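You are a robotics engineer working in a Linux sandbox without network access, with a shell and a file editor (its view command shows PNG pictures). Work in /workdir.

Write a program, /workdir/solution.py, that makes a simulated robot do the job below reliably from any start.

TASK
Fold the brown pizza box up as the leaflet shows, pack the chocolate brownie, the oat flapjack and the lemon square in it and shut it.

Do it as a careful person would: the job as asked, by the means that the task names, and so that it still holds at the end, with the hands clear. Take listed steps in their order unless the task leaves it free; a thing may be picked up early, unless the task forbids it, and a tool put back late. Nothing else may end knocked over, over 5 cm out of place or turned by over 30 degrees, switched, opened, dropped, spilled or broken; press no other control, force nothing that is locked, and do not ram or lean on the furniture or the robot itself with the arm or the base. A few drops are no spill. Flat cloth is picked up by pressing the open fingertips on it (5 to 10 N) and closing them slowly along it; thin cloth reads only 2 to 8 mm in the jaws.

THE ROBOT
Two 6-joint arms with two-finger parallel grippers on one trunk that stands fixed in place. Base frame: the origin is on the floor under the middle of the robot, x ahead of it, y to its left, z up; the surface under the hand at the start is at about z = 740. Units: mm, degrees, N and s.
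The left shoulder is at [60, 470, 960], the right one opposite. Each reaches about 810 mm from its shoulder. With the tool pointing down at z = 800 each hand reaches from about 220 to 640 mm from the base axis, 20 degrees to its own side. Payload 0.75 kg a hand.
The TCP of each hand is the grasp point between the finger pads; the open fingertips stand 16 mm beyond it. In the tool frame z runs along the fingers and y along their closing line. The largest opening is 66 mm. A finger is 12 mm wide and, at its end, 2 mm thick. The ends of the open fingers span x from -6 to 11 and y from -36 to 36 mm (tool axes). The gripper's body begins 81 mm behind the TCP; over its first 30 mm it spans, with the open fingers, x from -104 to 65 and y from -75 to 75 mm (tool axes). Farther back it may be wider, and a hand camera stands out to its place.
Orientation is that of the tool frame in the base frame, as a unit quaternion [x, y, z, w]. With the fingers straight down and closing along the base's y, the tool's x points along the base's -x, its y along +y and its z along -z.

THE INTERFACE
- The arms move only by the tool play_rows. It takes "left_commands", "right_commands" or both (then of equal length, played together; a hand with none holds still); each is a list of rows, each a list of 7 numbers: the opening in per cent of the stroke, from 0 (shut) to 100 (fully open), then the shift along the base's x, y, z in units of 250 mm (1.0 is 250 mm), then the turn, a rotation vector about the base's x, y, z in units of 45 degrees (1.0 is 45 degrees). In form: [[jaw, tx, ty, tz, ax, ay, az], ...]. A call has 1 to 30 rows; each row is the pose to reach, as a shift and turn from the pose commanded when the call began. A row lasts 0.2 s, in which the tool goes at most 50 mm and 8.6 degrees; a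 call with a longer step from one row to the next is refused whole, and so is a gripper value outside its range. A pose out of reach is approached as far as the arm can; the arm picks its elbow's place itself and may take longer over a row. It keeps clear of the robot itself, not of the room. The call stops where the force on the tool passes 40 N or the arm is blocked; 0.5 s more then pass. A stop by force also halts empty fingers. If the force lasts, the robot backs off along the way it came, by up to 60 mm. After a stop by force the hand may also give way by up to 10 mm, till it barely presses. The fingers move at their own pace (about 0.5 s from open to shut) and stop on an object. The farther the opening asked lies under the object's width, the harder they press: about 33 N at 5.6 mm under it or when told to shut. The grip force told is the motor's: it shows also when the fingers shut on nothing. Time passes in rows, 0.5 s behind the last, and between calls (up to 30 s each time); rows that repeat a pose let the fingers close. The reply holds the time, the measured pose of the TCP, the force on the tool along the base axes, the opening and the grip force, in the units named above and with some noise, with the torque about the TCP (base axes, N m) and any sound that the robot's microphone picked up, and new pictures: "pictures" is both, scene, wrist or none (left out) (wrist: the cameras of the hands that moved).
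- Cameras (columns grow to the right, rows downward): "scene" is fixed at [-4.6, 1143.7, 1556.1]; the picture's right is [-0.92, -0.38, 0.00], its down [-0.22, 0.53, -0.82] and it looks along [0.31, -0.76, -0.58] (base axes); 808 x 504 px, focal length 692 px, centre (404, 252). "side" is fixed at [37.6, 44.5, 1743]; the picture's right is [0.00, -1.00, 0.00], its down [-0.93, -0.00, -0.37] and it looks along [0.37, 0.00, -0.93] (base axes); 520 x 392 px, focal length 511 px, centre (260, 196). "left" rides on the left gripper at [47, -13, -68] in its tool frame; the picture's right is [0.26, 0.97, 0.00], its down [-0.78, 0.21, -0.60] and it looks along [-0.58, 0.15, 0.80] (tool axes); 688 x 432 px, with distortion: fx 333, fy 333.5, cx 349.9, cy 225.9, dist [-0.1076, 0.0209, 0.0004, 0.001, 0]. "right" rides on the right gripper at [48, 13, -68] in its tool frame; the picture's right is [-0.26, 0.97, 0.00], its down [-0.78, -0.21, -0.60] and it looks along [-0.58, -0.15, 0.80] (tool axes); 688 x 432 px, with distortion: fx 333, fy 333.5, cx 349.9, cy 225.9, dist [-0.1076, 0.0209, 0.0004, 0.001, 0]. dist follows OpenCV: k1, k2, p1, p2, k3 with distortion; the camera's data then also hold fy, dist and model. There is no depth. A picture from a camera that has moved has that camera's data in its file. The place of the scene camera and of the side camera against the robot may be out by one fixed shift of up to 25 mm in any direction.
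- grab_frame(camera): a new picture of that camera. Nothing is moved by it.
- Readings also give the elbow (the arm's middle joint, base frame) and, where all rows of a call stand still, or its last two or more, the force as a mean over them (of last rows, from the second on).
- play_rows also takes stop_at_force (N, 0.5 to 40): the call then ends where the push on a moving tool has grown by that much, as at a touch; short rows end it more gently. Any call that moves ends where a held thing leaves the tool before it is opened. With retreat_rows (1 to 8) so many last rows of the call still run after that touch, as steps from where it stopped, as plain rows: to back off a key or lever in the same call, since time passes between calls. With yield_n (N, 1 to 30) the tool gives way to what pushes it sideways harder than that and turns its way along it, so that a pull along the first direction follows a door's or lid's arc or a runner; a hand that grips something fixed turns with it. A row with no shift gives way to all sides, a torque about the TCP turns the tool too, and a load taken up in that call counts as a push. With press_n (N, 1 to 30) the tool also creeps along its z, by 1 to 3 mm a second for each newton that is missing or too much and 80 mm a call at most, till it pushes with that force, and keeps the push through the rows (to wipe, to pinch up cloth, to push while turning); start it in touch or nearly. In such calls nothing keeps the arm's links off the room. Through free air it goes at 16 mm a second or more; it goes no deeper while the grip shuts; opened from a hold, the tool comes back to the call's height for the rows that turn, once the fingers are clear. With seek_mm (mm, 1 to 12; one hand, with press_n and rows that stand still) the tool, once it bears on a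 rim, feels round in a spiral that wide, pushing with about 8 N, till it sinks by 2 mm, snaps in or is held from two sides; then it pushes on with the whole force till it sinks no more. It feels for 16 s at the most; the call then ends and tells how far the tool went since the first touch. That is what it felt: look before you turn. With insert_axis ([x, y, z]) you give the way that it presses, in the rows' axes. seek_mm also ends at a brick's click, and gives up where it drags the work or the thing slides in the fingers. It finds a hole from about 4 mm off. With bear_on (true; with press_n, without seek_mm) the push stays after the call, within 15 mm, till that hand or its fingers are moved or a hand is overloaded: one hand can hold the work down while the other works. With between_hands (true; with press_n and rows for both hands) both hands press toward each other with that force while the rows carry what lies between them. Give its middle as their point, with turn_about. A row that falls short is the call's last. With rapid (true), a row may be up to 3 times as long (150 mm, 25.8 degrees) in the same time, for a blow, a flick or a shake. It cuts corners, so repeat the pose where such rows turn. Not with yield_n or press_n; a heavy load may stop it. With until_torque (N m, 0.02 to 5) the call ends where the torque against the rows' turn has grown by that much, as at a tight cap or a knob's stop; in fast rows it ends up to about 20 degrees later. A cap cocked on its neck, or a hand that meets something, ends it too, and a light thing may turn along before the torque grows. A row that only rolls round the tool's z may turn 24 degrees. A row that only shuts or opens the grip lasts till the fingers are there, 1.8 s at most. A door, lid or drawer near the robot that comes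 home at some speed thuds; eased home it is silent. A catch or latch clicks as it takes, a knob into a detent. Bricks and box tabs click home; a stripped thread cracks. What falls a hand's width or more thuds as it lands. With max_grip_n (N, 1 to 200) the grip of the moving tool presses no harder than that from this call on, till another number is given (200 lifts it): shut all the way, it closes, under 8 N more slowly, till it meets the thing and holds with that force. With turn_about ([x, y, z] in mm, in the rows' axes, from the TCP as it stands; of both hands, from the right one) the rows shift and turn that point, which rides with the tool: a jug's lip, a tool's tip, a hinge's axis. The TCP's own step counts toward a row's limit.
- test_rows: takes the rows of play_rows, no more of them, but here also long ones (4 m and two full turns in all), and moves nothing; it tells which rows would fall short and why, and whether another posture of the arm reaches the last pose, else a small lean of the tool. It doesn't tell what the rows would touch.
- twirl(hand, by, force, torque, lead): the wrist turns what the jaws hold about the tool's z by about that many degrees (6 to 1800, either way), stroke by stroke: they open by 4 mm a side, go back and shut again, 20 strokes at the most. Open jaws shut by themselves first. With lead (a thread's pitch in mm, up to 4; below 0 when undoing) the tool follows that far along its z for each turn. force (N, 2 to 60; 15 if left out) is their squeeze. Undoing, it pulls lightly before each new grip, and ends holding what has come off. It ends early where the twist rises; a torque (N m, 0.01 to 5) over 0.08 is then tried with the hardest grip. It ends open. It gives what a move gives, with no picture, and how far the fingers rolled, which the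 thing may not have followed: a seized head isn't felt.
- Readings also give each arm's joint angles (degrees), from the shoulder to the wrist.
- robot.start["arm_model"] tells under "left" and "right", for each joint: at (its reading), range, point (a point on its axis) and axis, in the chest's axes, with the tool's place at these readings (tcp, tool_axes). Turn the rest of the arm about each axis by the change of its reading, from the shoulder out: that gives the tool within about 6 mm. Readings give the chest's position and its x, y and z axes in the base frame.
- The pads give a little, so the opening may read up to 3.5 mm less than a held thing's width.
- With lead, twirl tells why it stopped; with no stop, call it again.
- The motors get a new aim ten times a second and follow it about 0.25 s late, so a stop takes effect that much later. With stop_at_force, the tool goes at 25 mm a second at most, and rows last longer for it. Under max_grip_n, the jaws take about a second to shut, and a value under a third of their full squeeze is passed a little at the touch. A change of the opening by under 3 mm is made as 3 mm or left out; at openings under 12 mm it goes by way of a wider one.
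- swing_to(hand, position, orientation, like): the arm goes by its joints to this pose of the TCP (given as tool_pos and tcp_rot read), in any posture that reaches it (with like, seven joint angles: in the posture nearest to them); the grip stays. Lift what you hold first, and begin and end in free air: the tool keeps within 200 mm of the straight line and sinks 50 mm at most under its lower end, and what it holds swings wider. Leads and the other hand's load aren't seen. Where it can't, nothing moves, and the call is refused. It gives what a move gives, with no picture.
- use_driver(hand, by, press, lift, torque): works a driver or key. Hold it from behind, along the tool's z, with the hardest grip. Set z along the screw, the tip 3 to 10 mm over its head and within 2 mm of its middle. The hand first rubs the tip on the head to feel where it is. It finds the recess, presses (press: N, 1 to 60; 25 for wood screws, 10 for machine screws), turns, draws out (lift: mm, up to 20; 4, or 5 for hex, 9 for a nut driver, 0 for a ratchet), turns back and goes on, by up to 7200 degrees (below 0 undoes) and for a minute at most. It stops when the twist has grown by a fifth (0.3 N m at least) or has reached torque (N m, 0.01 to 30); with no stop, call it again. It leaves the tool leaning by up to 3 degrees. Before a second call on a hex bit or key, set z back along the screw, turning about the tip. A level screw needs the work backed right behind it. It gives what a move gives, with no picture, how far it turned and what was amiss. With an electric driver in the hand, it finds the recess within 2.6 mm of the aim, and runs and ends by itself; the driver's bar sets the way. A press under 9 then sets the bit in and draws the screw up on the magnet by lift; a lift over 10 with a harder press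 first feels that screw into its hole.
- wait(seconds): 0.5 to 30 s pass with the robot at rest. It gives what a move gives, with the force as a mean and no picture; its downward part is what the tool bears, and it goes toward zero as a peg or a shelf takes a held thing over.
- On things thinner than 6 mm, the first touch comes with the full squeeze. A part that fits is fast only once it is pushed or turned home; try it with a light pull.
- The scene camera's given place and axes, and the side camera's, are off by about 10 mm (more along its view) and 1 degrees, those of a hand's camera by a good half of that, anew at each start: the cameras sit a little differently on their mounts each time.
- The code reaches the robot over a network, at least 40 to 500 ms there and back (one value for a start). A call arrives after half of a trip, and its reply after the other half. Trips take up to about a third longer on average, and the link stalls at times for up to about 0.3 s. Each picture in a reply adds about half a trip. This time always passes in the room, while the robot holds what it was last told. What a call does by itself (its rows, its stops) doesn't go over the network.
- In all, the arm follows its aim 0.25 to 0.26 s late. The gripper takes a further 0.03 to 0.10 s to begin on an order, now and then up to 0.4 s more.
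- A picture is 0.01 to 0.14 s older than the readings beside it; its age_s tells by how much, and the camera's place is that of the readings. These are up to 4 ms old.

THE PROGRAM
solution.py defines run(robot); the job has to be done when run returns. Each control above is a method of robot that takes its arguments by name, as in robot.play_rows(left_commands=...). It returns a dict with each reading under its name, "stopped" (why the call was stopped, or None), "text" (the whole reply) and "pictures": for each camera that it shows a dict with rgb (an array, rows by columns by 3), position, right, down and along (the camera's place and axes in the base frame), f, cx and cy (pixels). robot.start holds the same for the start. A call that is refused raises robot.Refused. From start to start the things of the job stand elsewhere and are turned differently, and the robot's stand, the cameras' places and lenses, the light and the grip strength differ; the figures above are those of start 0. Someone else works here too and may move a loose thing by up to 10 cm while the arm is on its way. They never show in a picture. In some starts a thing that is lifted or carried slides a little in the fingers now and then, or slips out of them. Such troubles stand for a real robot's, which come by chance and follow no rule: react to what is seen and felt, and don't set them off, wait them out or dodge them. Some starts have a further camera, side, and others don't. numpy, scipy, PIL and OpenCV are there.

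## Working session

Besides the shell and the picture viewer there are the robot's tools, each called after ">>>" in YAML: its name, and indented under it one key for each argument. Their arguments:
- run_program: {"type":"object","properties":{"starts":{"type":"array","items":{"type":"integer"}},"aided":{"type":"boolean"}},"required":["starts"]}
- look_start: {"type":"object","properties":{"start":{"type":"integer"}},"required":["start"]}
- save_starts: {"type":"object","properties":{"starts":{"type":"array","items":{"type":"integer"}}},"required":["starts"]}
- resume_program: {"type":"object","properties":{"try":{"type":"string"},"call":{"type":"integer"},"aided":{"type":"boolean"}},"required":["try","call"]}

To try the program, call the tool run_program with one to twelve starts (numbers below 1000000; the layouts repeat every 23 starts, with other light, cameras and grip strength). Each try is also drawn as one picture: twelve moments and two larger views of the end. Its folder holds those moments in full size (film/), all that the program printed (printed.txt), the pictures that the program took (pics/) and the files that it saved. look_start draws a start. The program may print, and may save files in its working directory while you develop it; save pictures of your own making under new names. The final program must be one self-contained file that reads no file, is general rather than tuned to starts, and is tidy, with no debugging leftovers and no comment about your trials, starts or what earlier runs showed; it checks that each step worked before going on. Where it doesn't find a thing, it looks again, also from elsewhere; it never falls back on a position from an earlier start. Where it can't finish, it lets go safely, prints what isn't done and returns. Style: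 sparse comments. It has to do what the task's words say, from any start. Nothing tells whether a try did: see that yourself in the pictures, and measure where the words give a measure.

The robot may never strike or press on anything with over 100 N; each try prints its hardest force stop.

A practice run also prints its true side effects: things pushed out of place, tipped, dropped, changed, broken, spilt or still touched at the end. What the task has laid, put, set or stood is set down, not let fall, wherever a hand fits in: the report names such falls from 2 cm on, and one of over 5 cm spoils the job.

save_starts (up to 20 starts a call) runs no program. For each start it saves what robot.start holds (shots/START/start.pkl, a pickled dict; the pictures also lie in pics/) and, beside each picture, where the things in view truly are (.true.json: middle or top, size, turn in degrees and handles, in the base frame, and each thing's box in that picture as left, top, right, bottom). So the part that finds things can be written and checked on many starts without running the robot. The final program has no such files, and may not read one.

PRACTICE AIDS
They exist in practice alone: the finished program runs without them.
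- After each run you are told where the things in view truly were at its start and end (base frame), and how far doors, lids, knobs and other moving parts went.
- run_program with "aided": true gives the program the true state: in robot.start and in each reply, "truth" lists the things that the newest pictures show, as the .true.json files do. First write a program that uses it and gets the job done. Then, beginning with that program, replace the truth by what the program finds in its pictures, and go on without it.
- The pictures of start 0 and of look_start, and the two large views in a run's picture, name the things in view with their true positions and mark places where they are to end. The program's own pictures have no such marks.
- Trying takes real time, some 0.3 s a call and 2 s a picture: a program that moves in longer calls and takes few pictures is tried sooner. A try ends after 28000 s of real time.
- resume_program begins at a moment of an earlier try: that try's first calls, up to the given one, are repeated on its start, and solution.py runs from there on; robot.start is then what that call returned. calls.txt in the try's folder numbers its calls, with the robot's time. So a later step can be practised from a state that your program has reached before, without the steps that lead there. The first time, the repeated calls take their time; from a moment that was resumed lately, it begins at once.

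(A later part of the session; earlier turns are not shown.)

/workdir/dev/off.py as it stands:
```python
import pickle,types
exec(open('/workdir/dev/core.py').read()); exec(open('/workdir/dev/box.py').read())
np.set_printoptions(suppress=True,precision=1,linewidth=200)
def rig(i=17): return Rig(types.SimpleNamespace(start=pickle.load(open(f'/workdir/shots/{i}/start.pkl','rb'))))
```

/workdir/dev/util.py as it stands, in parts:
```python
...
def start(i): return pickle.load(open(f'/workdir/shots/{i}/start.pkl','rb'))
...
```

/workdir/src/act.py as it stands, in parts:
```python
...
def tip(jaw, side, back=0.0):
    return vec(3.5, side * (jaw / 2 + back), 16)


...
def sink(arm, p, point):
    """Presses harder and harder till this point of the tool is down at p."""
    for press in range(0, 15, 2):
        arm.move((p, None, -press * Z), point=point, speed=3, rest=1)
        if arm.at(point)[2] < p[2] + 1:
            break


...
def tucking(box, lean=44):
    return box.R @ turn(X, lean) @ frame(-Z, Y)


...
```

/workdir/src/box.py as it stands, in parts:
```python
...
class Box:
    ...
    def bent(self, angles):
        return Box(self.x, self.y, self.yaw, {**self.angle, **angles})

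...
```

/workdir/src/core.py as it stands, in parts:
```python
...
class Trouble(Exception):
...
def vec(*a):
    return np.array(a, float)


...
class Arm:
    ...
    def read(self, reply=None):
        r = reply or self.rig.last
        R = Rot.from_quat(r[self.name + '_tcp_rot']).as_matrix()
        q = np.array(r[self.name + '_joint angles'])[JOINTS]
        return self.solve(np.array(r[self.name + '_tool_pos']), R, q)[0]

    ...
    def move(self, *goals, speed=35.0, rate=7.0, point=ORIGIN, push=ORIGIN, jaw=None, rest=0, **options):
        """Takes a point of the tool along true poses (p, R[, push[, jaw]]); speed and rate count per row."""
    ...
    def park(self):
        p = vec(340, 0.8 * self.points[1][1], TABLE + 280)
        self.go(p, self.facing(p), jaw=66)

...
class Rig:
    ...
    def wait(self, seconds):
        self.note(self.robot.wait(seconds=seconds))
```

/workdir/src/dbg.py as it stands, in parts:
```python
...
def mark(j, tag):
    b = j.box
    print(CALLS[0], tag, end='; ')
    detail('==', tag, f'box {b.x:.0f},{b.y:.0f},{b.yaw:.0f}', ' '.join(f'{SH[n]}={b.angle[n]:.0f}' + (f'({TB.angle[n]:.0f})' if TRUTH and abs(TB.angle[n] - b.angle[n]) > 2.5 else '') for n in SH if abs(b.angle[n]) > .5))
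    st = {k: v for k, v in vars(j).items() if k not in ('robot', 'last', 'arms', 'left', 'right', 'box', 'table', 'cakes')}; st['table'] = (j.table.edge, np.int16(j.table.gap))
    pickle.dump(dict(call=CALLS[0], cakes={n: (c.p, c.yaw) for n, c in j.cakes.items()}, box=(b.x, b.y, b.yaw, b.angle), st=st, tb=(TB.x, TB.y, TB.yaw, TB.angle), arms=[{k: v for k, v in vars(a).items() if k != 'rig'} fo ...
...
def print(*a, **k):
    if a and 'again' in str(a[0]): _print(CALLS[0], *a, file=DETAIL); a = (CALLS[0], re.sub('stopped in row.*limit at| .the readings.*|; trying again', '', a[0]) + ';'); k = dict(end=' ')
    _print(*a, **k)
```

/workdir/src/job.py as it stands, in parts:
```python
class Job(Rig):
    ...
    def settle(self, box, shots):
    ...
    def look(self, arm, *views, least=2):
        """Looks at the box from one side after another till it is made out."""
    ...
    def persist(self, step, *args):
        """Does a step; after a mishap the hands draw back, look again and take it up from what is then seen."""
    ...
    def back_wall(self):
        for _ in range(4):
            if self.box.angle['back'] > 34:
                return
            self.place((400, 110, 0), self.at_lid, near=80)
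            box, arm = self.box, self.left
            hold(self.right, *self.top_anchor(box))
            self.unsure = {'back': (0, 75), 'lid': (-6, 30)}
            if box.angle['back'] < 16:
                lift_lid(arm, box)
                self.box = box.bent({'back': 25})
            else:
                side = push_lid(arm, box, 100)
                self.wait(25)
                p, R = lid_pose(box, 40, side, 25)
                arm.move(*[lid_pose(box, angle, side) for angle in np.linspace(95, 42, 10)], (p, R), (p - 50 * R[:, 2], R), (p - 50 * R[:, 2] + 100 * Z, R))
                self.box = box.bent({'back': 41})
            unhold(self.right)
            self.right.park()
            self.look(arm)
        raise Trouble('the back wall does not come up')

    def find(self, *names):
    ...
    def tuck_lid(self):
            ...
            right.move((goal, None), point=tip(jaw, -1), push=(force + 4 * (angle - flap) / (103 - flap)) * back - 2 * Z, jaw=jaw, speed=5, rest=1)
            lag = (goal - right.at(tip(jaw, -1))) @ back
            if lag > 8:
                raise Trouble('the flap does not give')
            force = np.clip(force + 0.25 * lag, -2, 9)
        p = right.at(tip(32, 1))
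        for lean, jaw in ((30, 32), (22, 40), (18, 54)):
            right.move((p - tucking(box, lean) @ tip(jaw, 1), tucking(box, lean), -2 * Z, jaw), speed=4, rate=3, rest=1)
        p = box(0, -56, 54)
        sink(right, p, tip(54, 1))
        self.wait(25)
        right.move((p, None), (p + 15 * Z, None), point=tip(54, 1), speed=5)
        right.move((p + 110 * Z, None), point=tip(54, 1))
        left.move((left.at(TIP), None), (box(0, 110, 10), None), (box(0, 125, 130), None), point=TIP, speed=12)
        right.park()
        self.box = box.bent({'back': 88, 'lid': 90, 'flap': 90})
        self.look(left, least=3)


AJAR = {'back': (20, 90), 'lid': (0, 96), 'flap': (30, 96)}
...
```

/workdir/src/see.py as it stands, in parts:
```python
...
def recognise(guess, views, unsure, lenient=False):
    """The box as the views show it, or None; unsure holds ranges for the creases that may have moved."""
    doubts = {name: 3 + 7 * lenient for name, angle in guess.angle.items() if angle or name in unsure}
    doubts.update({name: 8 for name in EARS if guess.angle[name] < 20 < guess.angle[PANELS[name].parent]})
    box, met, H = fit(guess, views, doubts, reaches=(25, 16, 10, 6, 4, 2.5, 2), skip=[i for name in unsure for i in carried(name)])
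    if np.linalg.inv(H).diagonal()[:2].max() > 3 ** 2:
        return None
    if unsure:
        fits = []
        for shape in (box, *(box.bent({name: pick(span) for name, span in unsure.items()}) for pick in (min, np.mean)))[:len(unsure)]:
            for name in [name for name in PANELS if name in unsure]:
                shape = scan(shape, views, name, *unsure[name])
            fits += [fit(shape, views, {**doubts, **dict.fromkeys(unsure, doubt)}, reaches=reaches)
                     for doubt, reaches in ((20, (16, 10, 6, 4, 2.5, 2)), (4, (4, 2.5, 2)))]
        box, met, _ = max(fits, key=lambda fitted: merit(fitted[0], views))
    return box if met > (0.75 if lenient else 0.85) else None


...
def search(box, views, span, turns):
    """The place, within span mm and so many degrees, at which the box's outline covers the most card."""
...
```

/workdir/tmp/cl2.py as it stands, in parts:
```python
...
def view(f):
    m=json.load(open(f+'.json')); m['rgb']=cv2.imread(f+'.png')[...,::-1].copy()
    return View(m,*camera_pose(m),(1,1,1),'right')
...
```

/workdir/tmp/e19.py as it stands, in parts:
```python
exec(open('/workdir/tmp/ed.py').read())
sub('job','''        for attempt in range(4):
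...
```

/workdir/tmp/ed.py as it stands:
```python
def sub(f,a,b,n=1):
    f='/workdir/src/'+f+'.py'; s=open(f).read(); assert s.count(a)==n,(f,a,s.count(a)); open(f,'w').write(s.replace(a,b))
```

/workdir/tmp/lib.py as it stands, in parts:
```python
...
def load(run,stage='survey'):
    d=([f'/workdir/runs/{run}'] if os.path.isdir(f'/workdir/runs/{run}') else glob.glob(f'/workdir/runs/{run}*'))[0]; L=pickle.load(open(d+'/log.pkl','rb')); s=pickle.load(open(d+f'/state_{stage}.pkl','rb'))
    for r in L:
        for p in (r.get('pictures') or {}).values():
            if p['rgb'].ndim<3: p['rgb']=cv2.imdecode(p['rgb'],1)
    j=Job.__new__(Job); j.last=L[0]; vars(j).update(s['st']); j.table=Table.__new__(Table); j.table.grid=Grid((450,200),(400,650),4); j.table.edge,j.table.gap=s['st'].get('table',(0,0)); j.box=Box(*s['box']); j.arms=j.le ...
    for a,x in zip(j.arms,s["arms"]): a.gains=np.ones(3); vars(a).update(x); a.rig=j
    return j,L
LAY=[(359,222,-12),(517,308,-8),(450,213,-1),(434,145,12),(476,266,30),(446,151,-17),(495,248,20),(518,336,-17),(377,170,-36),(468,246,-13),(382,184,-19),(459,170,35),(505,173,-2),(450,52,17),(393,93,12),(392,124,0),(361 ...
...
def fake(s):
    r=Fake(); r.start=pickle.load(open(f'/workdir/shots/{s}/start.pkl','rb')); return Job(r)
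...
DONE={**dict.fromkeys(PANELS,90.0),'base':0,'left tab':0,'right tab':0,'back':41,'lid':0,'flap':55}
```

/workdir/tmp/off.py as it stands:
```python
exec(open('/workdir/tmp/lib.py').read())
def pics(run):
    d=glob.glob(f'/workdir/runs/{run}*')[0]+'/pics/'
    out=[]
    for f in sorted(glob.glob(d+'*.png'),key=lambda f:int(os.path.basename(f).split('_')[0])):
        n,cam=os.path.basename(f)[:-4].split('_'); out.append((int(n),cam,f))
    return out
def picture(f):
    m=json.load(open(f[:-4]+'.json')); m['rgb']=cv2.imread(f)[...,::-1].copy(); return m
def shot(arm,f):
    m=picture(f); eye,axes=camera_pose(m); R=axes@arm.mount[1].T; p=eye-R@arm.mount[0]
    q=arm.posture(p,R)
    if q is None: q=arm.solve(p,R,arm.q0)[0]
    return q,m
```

```bash
cd /workdir && cat > tmp/expo4.py <<'E'
exec(open('/workdir/tmp/off.py').read())
rows=[]
for d in sorted(glob.glob('shots/*'),key=lambda d:int(d[6:])):
    s=pickle.load(open(d+'/start.pkl','rb')); r,l=(s['pictures'][c]['rgb'] for c in('right','left'))
    rows.append((int(d[6:]),s['right_tool_pos'][1],s['left_tool_pos'][1],r.mean(),(r.min(2)>250).mean(),(r[...,0]>252).mean(),l.mean(),(l.min(2)>250).mean(),(l[...,0]>252).mean()))
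A=np.array(rows); print(len(A))
print('off table'); print(A[(A[:,1]<-380)|(A[:,2]>450)])
print('brightest right'); print(A[np.argsort(-A[:,5])[:10]])
print('brightest left'); print(A[np.argsort(-A[:,8])[:10]])
print('darkest', A[np.argsort(A[:,6])[:3]])
E
python3 tmp/expo4.py
```

```text
202
off table
[[   4.   -717.9   129.7    86.34    0.      0.02  120.37    0.      0.  ]
 [   6.   -693.8   154.8    75.54    0.      0.     96.44    0.      0.  ]
 [  34.   -716.5   151.9    57.71    0.      0.    137.01    0.      0.  ]
 [ 234.   -718.8   166.2   137.27    0.17    0.17  148.17    0.02    0.04]
 [1019.   -650.2   280.8    65.28    0.      0.    128.6     0.      0.  ]
 [1020.   -719.5    99.4    76.28    0.      0.01  124.36    0.      0.  ]
 [1023.   -705.5   140.4    84.84    0.      0.    137.74    0.      0.04]
 [1041.   -693.9   160.2    79.36    0.      0.    136.2     0.02    0.03]
 [1044.   -690.5   148.6    80.14    0.      0.    136.34    0.      0.  ]
 [1062.   -718.2   134.5   105.43    0.      0.05  118.63    0.      0.  ]
 [1064.   -692.7   233.     75.98    0.      0.    111.16    0.      0.  ]
 [1085.   -717.9   129.5    86.18    0.      0.    138.09    0.      0.  ]
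 [1151.   -681.8   249.4    99.65    0.      0.07  132.43    0.      0.  ]
 [1154.   -718.3   148.7    77.11    0.      0.    134.43    0.      0.07]
 [1155.   -722.4    93.6    83.      0.01    0.    106.68    0.      0.  ]]
brightest right
[[ 234.   -718.8   166.2   137.27    0.17    0.17  148.17    0.02    0.04]
 [  25.   -135.6   201.    124.36    0.03    0.12  157.41    0.      0.18]
 [1141.   -198.4    90.5   131.12    0.03    0.12  165.5     0.12    0.31]
 [  36.   -311.8    77.2   103.64    0.01    0.11  137.31    0.      0.  ]
 [1025.   -283.2    65.1   104.75    0.04    0.11  111.47    0.      0.  ]
 [1124.   -316.6    73.4   107.23    0.08    0.1   135.3     0.      0.  ]
 [1047.   -217.8    48.3    98.73    0.03    0.1   115.72    0.      0.  ]
 [1089.   -188.5   170.4   117.7     0.02    0.09  141.93    0.      0.08]
 [1101.   -304.4    84.4    96.55    0.04    0.08  118.63    0.      0.  ]
 [1024.   -156.1    87.4   116.89    0.05    0.08  115.05    0.      0.  ]]
brightest left
[[1141.   -198.4    90.5   131.12    0.03    0.12  165.5     0.12    0.31]
 [1039.    -87.8   187.4   101.63    0.      0.01  154.25    0.05    0.25]
 [  25.   -135.6   201.    124.36    0.03    0.12  157.41    0.      0.18]
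 [1030.   -225.5    49.5   107.12    0.      0.02  146.94    0.06    0.14]
 [1042.    -47.1   299.7   107.83    0.      0.    139.77    0.      0.11]
 [1083.   -161.    213.2    93.38    0.      0.    145.53    0.      0.1 ]
 [1072.   -154.5   119.8    97.61    0.      0.    130.45    0.      0.09]
 [1089.   -188.5   170.4   117.7     0.02    0.09  141.93    0.      0.08]
 [1109.   -127.4   147.4   108.3     0.02    0.03  138.47    0.03    0.07]
 [1154.   -718.3   148.7    77.11    0.      0.    134.43    0.      0.07]]
darkest [[   6.   -693.8   154.8    75.54    0.      0.     96.44    0.      0.  ]
 [1034.    -39.2   357.7   102.88    0.      0.01   96.69    0.      0.  ]
 [1128.   -116.5   213.1    91.8     0.      0.05  100.66    0.      0.  ]]
```

```bash
cd /workdir && cat src/dbg.py; cat exp/b.py; cat mk.py; ls runs/116_start118 runs/109_*/state_shut.pkl
```

```text
import pickle, time, traceback, sys
np.set_printoptions(suppress=True, precision=1, linewidth=200)
LOG = []; TRUTH = {}; PREV = {}; STATE = {}
NAMES = {'left side': 'left side', 'right side': 'right side', 'front wall': 'front', 'wall top': 'top', 'inner wall': 'inner', 'back wall': 'back', 'lid': 'lid', 'lid flap': 'flap', 'left lid wing': 'left wing', 'right lid wing': 'right wing', 'left front ear': 'left front ear', 'right front ear': 'right front ear', 'left back ear': 'left back ear', 'right back ear': 'right back ear'}
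SH = {'left side': 'LS', 'right side': 'RS', 'front': 'FW', 'top': 'WT', 'inner': 'IW', 'back': 'BW', 'lid': 'LID', 'flap': 'FL', 'left wing': 'LW', 'right wing': 'RW', 'left front ear': 'LFE', 'right front ear': 'RFE', 'left back ear': 'LBE', 'right back ear': 'RBE'}
TB = Box(0, 0, 0); CALLS = [0]; VERBOSE = [1]
DETAIL = open('detail.txt', 'w')
def say(*a):
    print(CALLS[0], *a); print(CALLS[0], *a, file=DETAIL)
def detail(*a):
    print(CALLS[0], *a, file=DETAIL)
    if VERBOSE[0] > 1: print(CALLS[0], *a)
def absorb(r):
    for x in r.get('truth') or []:
        n = x['name'].replace('brown pizza ', '').replace('box ', ''); TRUTH[n] = x
        if n in NAMES: TB.angle[NAMES[n]] = x['now']
        if n == 'box': TB.x, TB.y, TB.yaw = *x['centre'][:2], x['yaw']
def changes():
    if 'box' not in TRUTH: return ''
    s = ''; t = TRUTH['box']
    b = f" T {TB.x:.0f},{TB.y:.0f},{TB.yaw:.0f}" + (f" z{t['centre'][2]-741.5:.0f} t{t['tilt']}" if t['tilt'] or t['centre'][2] > 743 else '')
    if b != PREV.get('b'): s += b
    PREV['b'] = b
    for n in CAKES:
        if n in TRUTH:
            x = TRUTH[n]; c = f" {n.split()[1][:4]}{TB.local(vec(*x['centre'])).round().astype(int) if abs(TB.local(vec(*x['centre']))[:2]).max()<100 else np.int32(x['centre'])}{x['yaw']:.0f}" + (f"t{x['tilt']}" if x['tilt'] else '')
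            if c != PREV.get(n): s += c
            PREV[n] = c
    for n in SH:
        if abs(TB.angle[n] - PREV.get(n, 0)) > .9: s += f" {SH[n]}={TB.angle[n]:.0f}"; PREV[n] = TB.angle[n]
    return s
class Spy:
    def __init__(s, robot): s.r = robot; s.start = robot.start; s.Refused = robot.Refused; absorb(robot.start); LOG.append(dict(robot.start, n=CALLS[0]))
    def __getattr__(s, name):
        def call(**k):
            who = [f.name for f in traceback.extract_stack()[:-1] if f.name not in ('play', 'follow', 'wrapped', 'run', '<module>', 'call', '_run_code', '_run_module_as_main', 'persist')][-3:]
            if SPY_PICS and name == 'play_rows' and k.get('pictures') == 'none' and set(who) & SPY_PICS: k['pictures'] = 'wrist'
            r = getattr(s.r, name)(**k); CALLS[0] += 1; absorb(r)
            LOG.append(dict({a: b for a, b in r.items() if a not in ('pictures', 'text', 'truth')}, n=CALLS[0], who=who, pictures={c: dict(p, rgb=cv2.imencode('.png', p['rgb'])[1]) for c, p in (r.get('pictures') or {}).items()}))
            line = '.'.join(who)
            j = STATE.get('job')
            if name == 'play_rows' and j:
                a = j.left if 'left_commands' in k else j.right; j.last = r; b = j.box or TB
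                line += f" {a.name[0]}{b.local(a.at(vec(3.5,0,16))).round().astype(int)} F{(np.array(r[a.name+'_force'])@b.R).round().astype(int)} w{a.width():.0f}/{a.squeeze():.0f}"
            detail(line + changes())
            if r.get('stopped'): detail('STOP', line, r['stopped'][:90])
            for l in r.get('text', '').split('\n'):
                if re.search('heard', l): detail('!!', who[-2:], l[:100])
            return r
        return call
SPY_PICS = set(); KEEP_PICS = True
def mark(j, tag):
    b = j.box
    print(CALLS[0], tag, end='; ')
    detail('==', tag, f'box {b.x:.0f},{b.y:.0f},{b.yaw:.0f}', ' '.join(f'{SH[n]}={b.angle[n]:.0f}' + (f'({TB.angle[n]:.0f})' if TRUTH and abs(TB.angle[n] - b.angle[n]) > 2.5 else '') for n in SH if abs(b.angle[n]) > .5))
    st = {k: v for k, v in vars(j).items() if k not in ('robot', 'last', 'arms', 'left', 'right', 'box', 'table', 'cakes')}; st['table'] = (j.table.edge, np.int16(j.table.gap))
    pickle.dump(dict(call=CALLS[0], cakes={n: (c.p, c.yaw) for n, c in j.cakes.items()}, box=(b.x, b.y, b.yaw, b.angle), st=st, tb=(TB.x, TB.y, TB.yaw, TB.angle), arms=[{k: v for k, v in vars(a).items() if k != 'rig'} for a in j.arms], cams=list(j.robot.start['pictures'])), open(f'state_{tag}.pkl', 'wb'))
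def restore(robot, blob):
    s = min(map(pickle.loads, blob), key=lambda s: sum(np.abs(a['q'] - a['error'][:6] - np.array(robot.start[a['name'] + '_joint angles'])[JOINTS]).sum() for a in s['arms']))
    CALLS[0] = s['call']; TB.x, TB.y, TB.yaw, TB.angle = s['tb']
    j = Job.__new__(Job); j.robot = Spy(robot); j.last = robot.start; vars(j).update(s['st']); j.box = Box(*s['box'])
    j.gains = s['st'].get('gains', dict.fromkeys(s['cams'], np.ones(3))); j.unsure = s['st'].get('unsure', {}); j.cramped = False; j.clicks = s['st'].get('clicks', 0); j.cakes = {n: Cake(n, *c) for n, c in s.get('cakes', {}).items()}
    j.table = Table.__new__(Table); j.table.grid = Grid((450, 200), (400, 650), 4); j.table.edge, j.table.gap = s['st']['table']
    j.robot.start = dict(robot.start, pictures=dict.fromkeys(s['cams']))
    j.arms = j.left, j.right = Arm.__new__(Arm), Arm.__new__(Arm)
    for a, d in zip(j.arms, s['arms']): a.adrift = False; a.gains = np.ones(3); vars(a).update(d); a.rig = j
    return j
BLOB = None
def guard(f):
    def run(robot):
        try:
            j = STATE['job'] = restore(robot, BLOB) if BLOB else Job(Spy(robot))
            f(j)
        except Trouble as e: say('TROUBLE', str(e)[:70], [f.name for f in traceback.extract_tb(e.__traceback__)][2:]); j.retire()
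        except Exception as e: say('CRASH', repr(e)[:200], [(f.name, f.lineno) for f in traceback.extract_tb(e.__traceback__)][2:])
        finally: pickle.dump(LOG, open('log.pkl', 'wb')); DETAIL.close()
    return run
_calibrate = calibrate
def calibrate(box, sights):
    b, a = _calibrate(box, sights); detail('cal', [len(s) for s in sights.values()], round(a, 2), *[x.error[:9] for x in sights]); return b, a
_update = Job.update
def update(j, views, guess=None, lenient=False):
    before = j.box; scans = dict(j.unsure); ok = _update(j, views, guess, lenient); b = j.box
    LOG.append(dict(update=dict(before=(before.x, before.y, before.yaw, before.angle), scans=scans, n=CALLS[0], views=[(v.p, v.R) for v in views], truth=(TB.x, TB.y, TB.yaw, dict(TB.angle)))))
    (say if VERBOSE[0] else detail)(f'see{len(views)} {ok} {b.x:.0f},{b.y:.0f},{b.yaw:.0f}', ' '.join(f'{SH[n]}={b.angle[n]:.0f}' + (f'({TB.angle[n]:.0f})' if TRUTH else '') for n in SH if n in scans or TRUTH and abs(TB.angle[n] - b.angle[n]) > 4))
    return ok
Job.update = update
_follow = Arm.follow
def follow(a, steps, **o):
    r = _follow(a, steps, **o)
    LOG.append(dict(follow=a.name, q=a.q.copy(), slip=a.slip.copy(), push=a.push.copy(), lead=a.lead(a.q, a.slip, a.push), read=a.read() + a.offset, force=r[a.name + '_force'], n=CALLS[0], who=LOG[-1].get('who')))
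    return r
Arm.follow = follow
_spot = spot
def spot(view, name, centre, half, box):
    c = _spot(view, name, centre, half, box); x = TRUTH.get(name)
    LOG.append(dict(spot=dict(name=name, centre=centre, half=half, box=(box.x, box.y, box.yaw, box.angle), view=(view.p, view.R), truth=x, n=CALLS[0])))
    m = 90 if 'brow' in name else 180
    detail('spot', name, half, (f"err {c.p[:2] - x['centre'][:2]} z{c.p[2] - 740:.0f} {(c.yaw - x['yaw'] + m / 2) % m - m / 2:.1f}" if x else f'{c.p}') + f' {c.likeness(view):.2f}' if c else None)
    return c
_carry = Job.carry
def carry(j, cake, goal, grasp, swing):
    detail('carry', cake.name, cake.p, grasp.arm.name, grasp.lean, grasp.aside, j.box.local(goal)[:2], round(swing)); return _carry(j, cake, goal, grasp, swing)
Job.carry = carry
_print = print
def print(*a, **k):
    if a and 'again' in str(a[0]): _print(CALLS[0], *a, file=DETAIL); a = (CALLS[0], re.sub('stopped in row.*limit at| .the readings.*|; trying again', '', a[0]) + ';'); k = dict(end=' ')
    _print(*a, **k)
STEPS='survey sides ears front_wall wall_top double_wall lid_edges back_wall pack shut'.split()
VERBOSE[0]=0; UNTIL=None
@guard
def run(j):
    for s in STEPS[STEPS.index(STAGE)+1 if STAGE in STEPS else 0:UNTIL]: j.persist(getattr(j,s)); mark(j,s)
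import sys,pickle,py_compile,glob
# mk.py EXP [RUN STAGE]
s=''.join(open(f'/workdir/src/{f}.py').read() for f in('core','box','see','act','cake','job'))
if sys.argv[1]!='final':
    s+=open('/workdir/src/dbg.py').read()
    s+=f'STAGE={(sys.argv+[0,0])[3]!r}\n'
    if len(sys.argv)>2:
        import zlib,base64,pickletools
        s+='import zlib,base64\nBLOB=[]\n'
        for run in sys.argv[2].split(','):
            f=sorted(glob.glob(f'/workdir/runs/{run}/state_{sys.argv[3]}.pkl') or glob.glob(f'/workdir/runs/{run}*/state_{sys.argv[3]}.pkl'),key=len)[0]; blob=open(f,'rb').read()
            s+=f'BLOB.append(zlib.decompress(base64.b64decode({base64.b64encode(zlib.compress(blob))!r})))\n'
            print(f,'call',[a for o,a,p in pickletools.genops(blob) if o.name.startswith('BININT')][0])
    s+=open(f'/workdir/exp/{sys.argv[1]}.py').read()
open('/workdir/solution.py','w').write(s); py_compile.compile('/workdir/solution.py',doraise=True)
runs/109_start53/state_shut.pkl
runs/109_start54/state_shut.pkl
runs/109_start55/state_shut.pkl
runs/109_start56/state_shut.pkl
runs/109_start57/state_shut.pkl
runs/109_start61/state_shut.pkl

runs/116_start118:
calls.txt
close.pkl
detail.txt
film
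film.png
log.pkl
pics
printed.txt
solution.py
state_back_wall.pkl
state_double_wall.pkl
state_ears.pkl
state_front_wall.pkl
state_lid_edges.pkl
state_pack.pkl
state_sides.pkl
state_survey.pkl
state_wall_top.pkl
```

```bash
cd /workdir && sed -i 's/^def carry(j, cake, goal, grasp, swing):/def carry(j, cake, goal, grasp, swing, wary):/; s/return _carry(j, cake, goal, grasp, swing)$/return _carry(j, cake, goal, grasp, swing, wary)/' src/dbg.py && cat >> tmp/off.py <<'E'
def calibrated(run,s):
    """Job with arm errors from the survey pictures of a final-build run (cached)."""
    j=fake(s); P=pics(run); c=f'/workdir/tmp/cal_{s}.pkl'
    if os.path.exists(c):
        for a,(e,g) in zip(j.arms,pickle.load(open(c,'rb'))): a.error,a.gains=e,g
        return j,P
    W=[(n,c,f) for n,c,f in P if n>0 and c in('left','right')]; k=[i for i in range(1,len(W)) if W[i][1]=='left' and W[i-1][1]=='right'][0]
    shots={a:[shot(a,f) for n,c,f in W[:k] if c==a.name] for a in j.arms}
    assert j.settle(Box(*LAY[s%23]),shots)
    pickle.dump([(a.error,a.gains) for a in j.arms],open(c,'wb')); return j,P
E
cat > tmp/a231.py <<'E'
exec(open('/workdir/tmp/off.py').read())
j,P=calibrated('118_start231',231); F={n:f for n,c,f in P}; a=j.left
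V=lambda *ns:[a.view(shot(a,F[n])) for n in ns]
show=lambda b:b and (round(b.x),round(b.y),round(b.yaw),[round(b.angle[n]) for n in('back','lid','flap')])
b=recognise(search(Box(420,120,0,DONE),V(880,882),120,30),V(880,882),{}); print(show(b))
pickle.dump((b.x,b.y,b.yaw,b.angle),open('tmp/b231.pkl','wb'))
N=[932,934,936,940,942,944,946,948,950]
for k in range(2,10):
    ns=N[max(0,k-3):k]; t=time.time()
    print(ns,'open',show(recognise(b,V(*ns),AJAR)),'lenient',show(recognise(b,V(*ns),AJAR,True)),'shut',show(recognise(b.bent({'back':88,'lid':90,'flap':90}),V(*ns),AJAR)),round(time.time()-t))
E
time python3 tmp/a231.py
```

```text
(415, 128, 8, [39, 0, 55])
[932, 934] open None lenient (420, 115, 7, [51, -1, 65]) shut (419, 115, 7, [88, 93, 45]) 28
[932, 934, 936] open None lenient None shut (419, 115, 7, [88, 96, 30]) 42
[934, 936, 940] open None lenient None shut (419, 115, 7, [88, 96, 30]) 42
[936, 940, 942] open None lenient None shut (419, 115, 7, [88, 96, 30]) 42
[940, 942, 944] open None lenient None shut (419, 115, 7, [88, 96, 30]) 41
[942, 944, 946] open None lenient None shut (419, 115, 7, [88, 96, 90]) 42
[944, 946, 948] open (419, 114, 7, [84, 94, 51]) lenient None shut (419, 115, 7, [87, 93, 90]) 42
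[946, 948, 950] open None lenient None shut (419, 115, 7, [87, 89, 60]) 40
real	5m41.224s
user	5m34.392s
sys	0m0.774s
```

```bash
cd /workdir && grep -l 'flap does not give' runs/*/detail.txt runs/*/printed.txt 2>/dev/null | head; cat > tmp/e1.py <<'E'
exec(open('tmp/ed.py').read())
sub('job',"""        p = box(0, -56, 54)
        sink(right, p, tip(54, 1))
        self.wait(25)
        right.move((p, None), (p + 15 * Z, None), point=tip(54, 1), speed=5)
        right.move((p + 110 * Z, None), point=tip(54, 1))
""","""        p, self.box = box(0, -56, 54), box.bent({'back': 88, 'lid': 90, 'flap': 90})
        sink(right, p, tip(54, 1))
        self.wait(25)
        right.move((p, None), (p + 15 * Z, None), point=tip(54, 1), speed=5)
        right.move((p + 15 * Z - 100 * tucking(box, 18)[:, 2], None), point=tip(54, 1))
""")
sub('job',"""        right.park()
        self.box = box.bent({'back': 88, 'lid': 90, 'flap': 90})
        self.look(left, least=3)
""","""        right.park()
        self.look(left, least=3)
""")
sub('see',"""        fits = []
        for shape in (box, *(box.bent({name: pick(span) for name, span in unsure.items()}) for pick in (min, np.mean)))[:len(unsure)]:
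""","""        fits, picks = [], ((), (min,), (min, np.mean, max))[min(len(unsure), 3) - 1]
        for shape in (box, *(box.bent({name: pick(span) for name, span in unsure.items()}) for pick in picks)):
""")
E
python3 tmp/e1.py; cat > tmp/a231b.py <<'E'
exec(open('/workdir/tmp/off.py').read())
j,P=calibrated('118_start231',231); F={n:f for n,c,f in P}; a=j.left
V=lambda *ns:[a.view(shot(a,F[n])) for n in ns]
show=lambda b:b and (round(b.x),round(b.y),round(b.yaw),[round(b.angle[n]) for n in('back','lid','flap')])
b=Box(*pickle.load(open('tmp/b231.pkl','rb')))
N=[932,934,936,940,942,944,946,948,950]
for k in range(2+int(sys.argv[1]),10,2):
    ns=N[max(0,k-3):k]; t=time.time()
    print(ns,'open',show(recognise(b,V(*ns),AJAR)),round(time.time()-t))
E
export OMP_NUM_THREADS=1; (python3 tmp/a231b.py 0 & python3 tmp/a231b.py 1; wait)
```

```text
[932, 934] open (420, 115, 7, [81, 97, 63]) 11
[934, 936, 940] open (418, 115, 7, [84, 93, 66]) 17
[940, 942, 944] open (419, 115, 7, [85, 94, 60]) 17
[944, 946, 948] open (419, 114, 7, [84, 94, 51]) 17
[932, 934, 936] open (420, 115, 7, [83, 94, 63]) 17
[936, 940, 942] open (419, 115, 7, [84, 94, 60]) 17
[942, 944, 946] open (419, 115, 7, [85, 94, 60]) 17
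[946, 948, 950] open (419, 115, 7, [87, 89, 96]) 18
```

```bash
cd /workdir && python3 - <<'E'
import pickle
F={1141:3,1039:12,1062:20,1151:23,1030:26}
K={tuple(round(v) for v in pickle.load(open(f'shots/{s}/start.pkl','rb'))['right_tool_pos']):k for s,k in F.items()}
print(K,{s:s%23 for s in F})
open('exp/f.py','w').write(f'''FAULTS={K!r}
COUNT=[0]; AT=[None]
def inject(f):
    def wrapped(a,*x,**k):
        if sys._getframe(1).f_code.co_name=='tuck_lid':
            COUNT[0]+=1
            if COUNT[0]==AT[0]: raise Trouble(f'injected {{AT[0]}}')
        return f(a,*x,**k)
    return wrapped
Arm.move=inject(Arm.move); Arm.go=inject(Arm.go)
STEPS='survey sides ears front_wall wall_top double_wall lid_edges back_wall pack shut'.split()
VERBOSE[0]=0
@guard
def run(j):
    for p,k in FAULTS.items():
        if np.abs(vec(*p)-j.robot.start['right_tool_pos']).max()<3: AT[0]=k
    for s in STEPS: j.persist(getattr(j,s)); mark(j,s)
''')
E
python3 mk.py f
```

```text
{(367, -198, 979): 3, (274, -88, 1070): 12, (323, -718, 998): 20, (352, -682, 972): 23, (351, -226, 1042): 26} {1141: 14, 1039: 4, 1062: 4, 1151: 1, 1030: 18}
```

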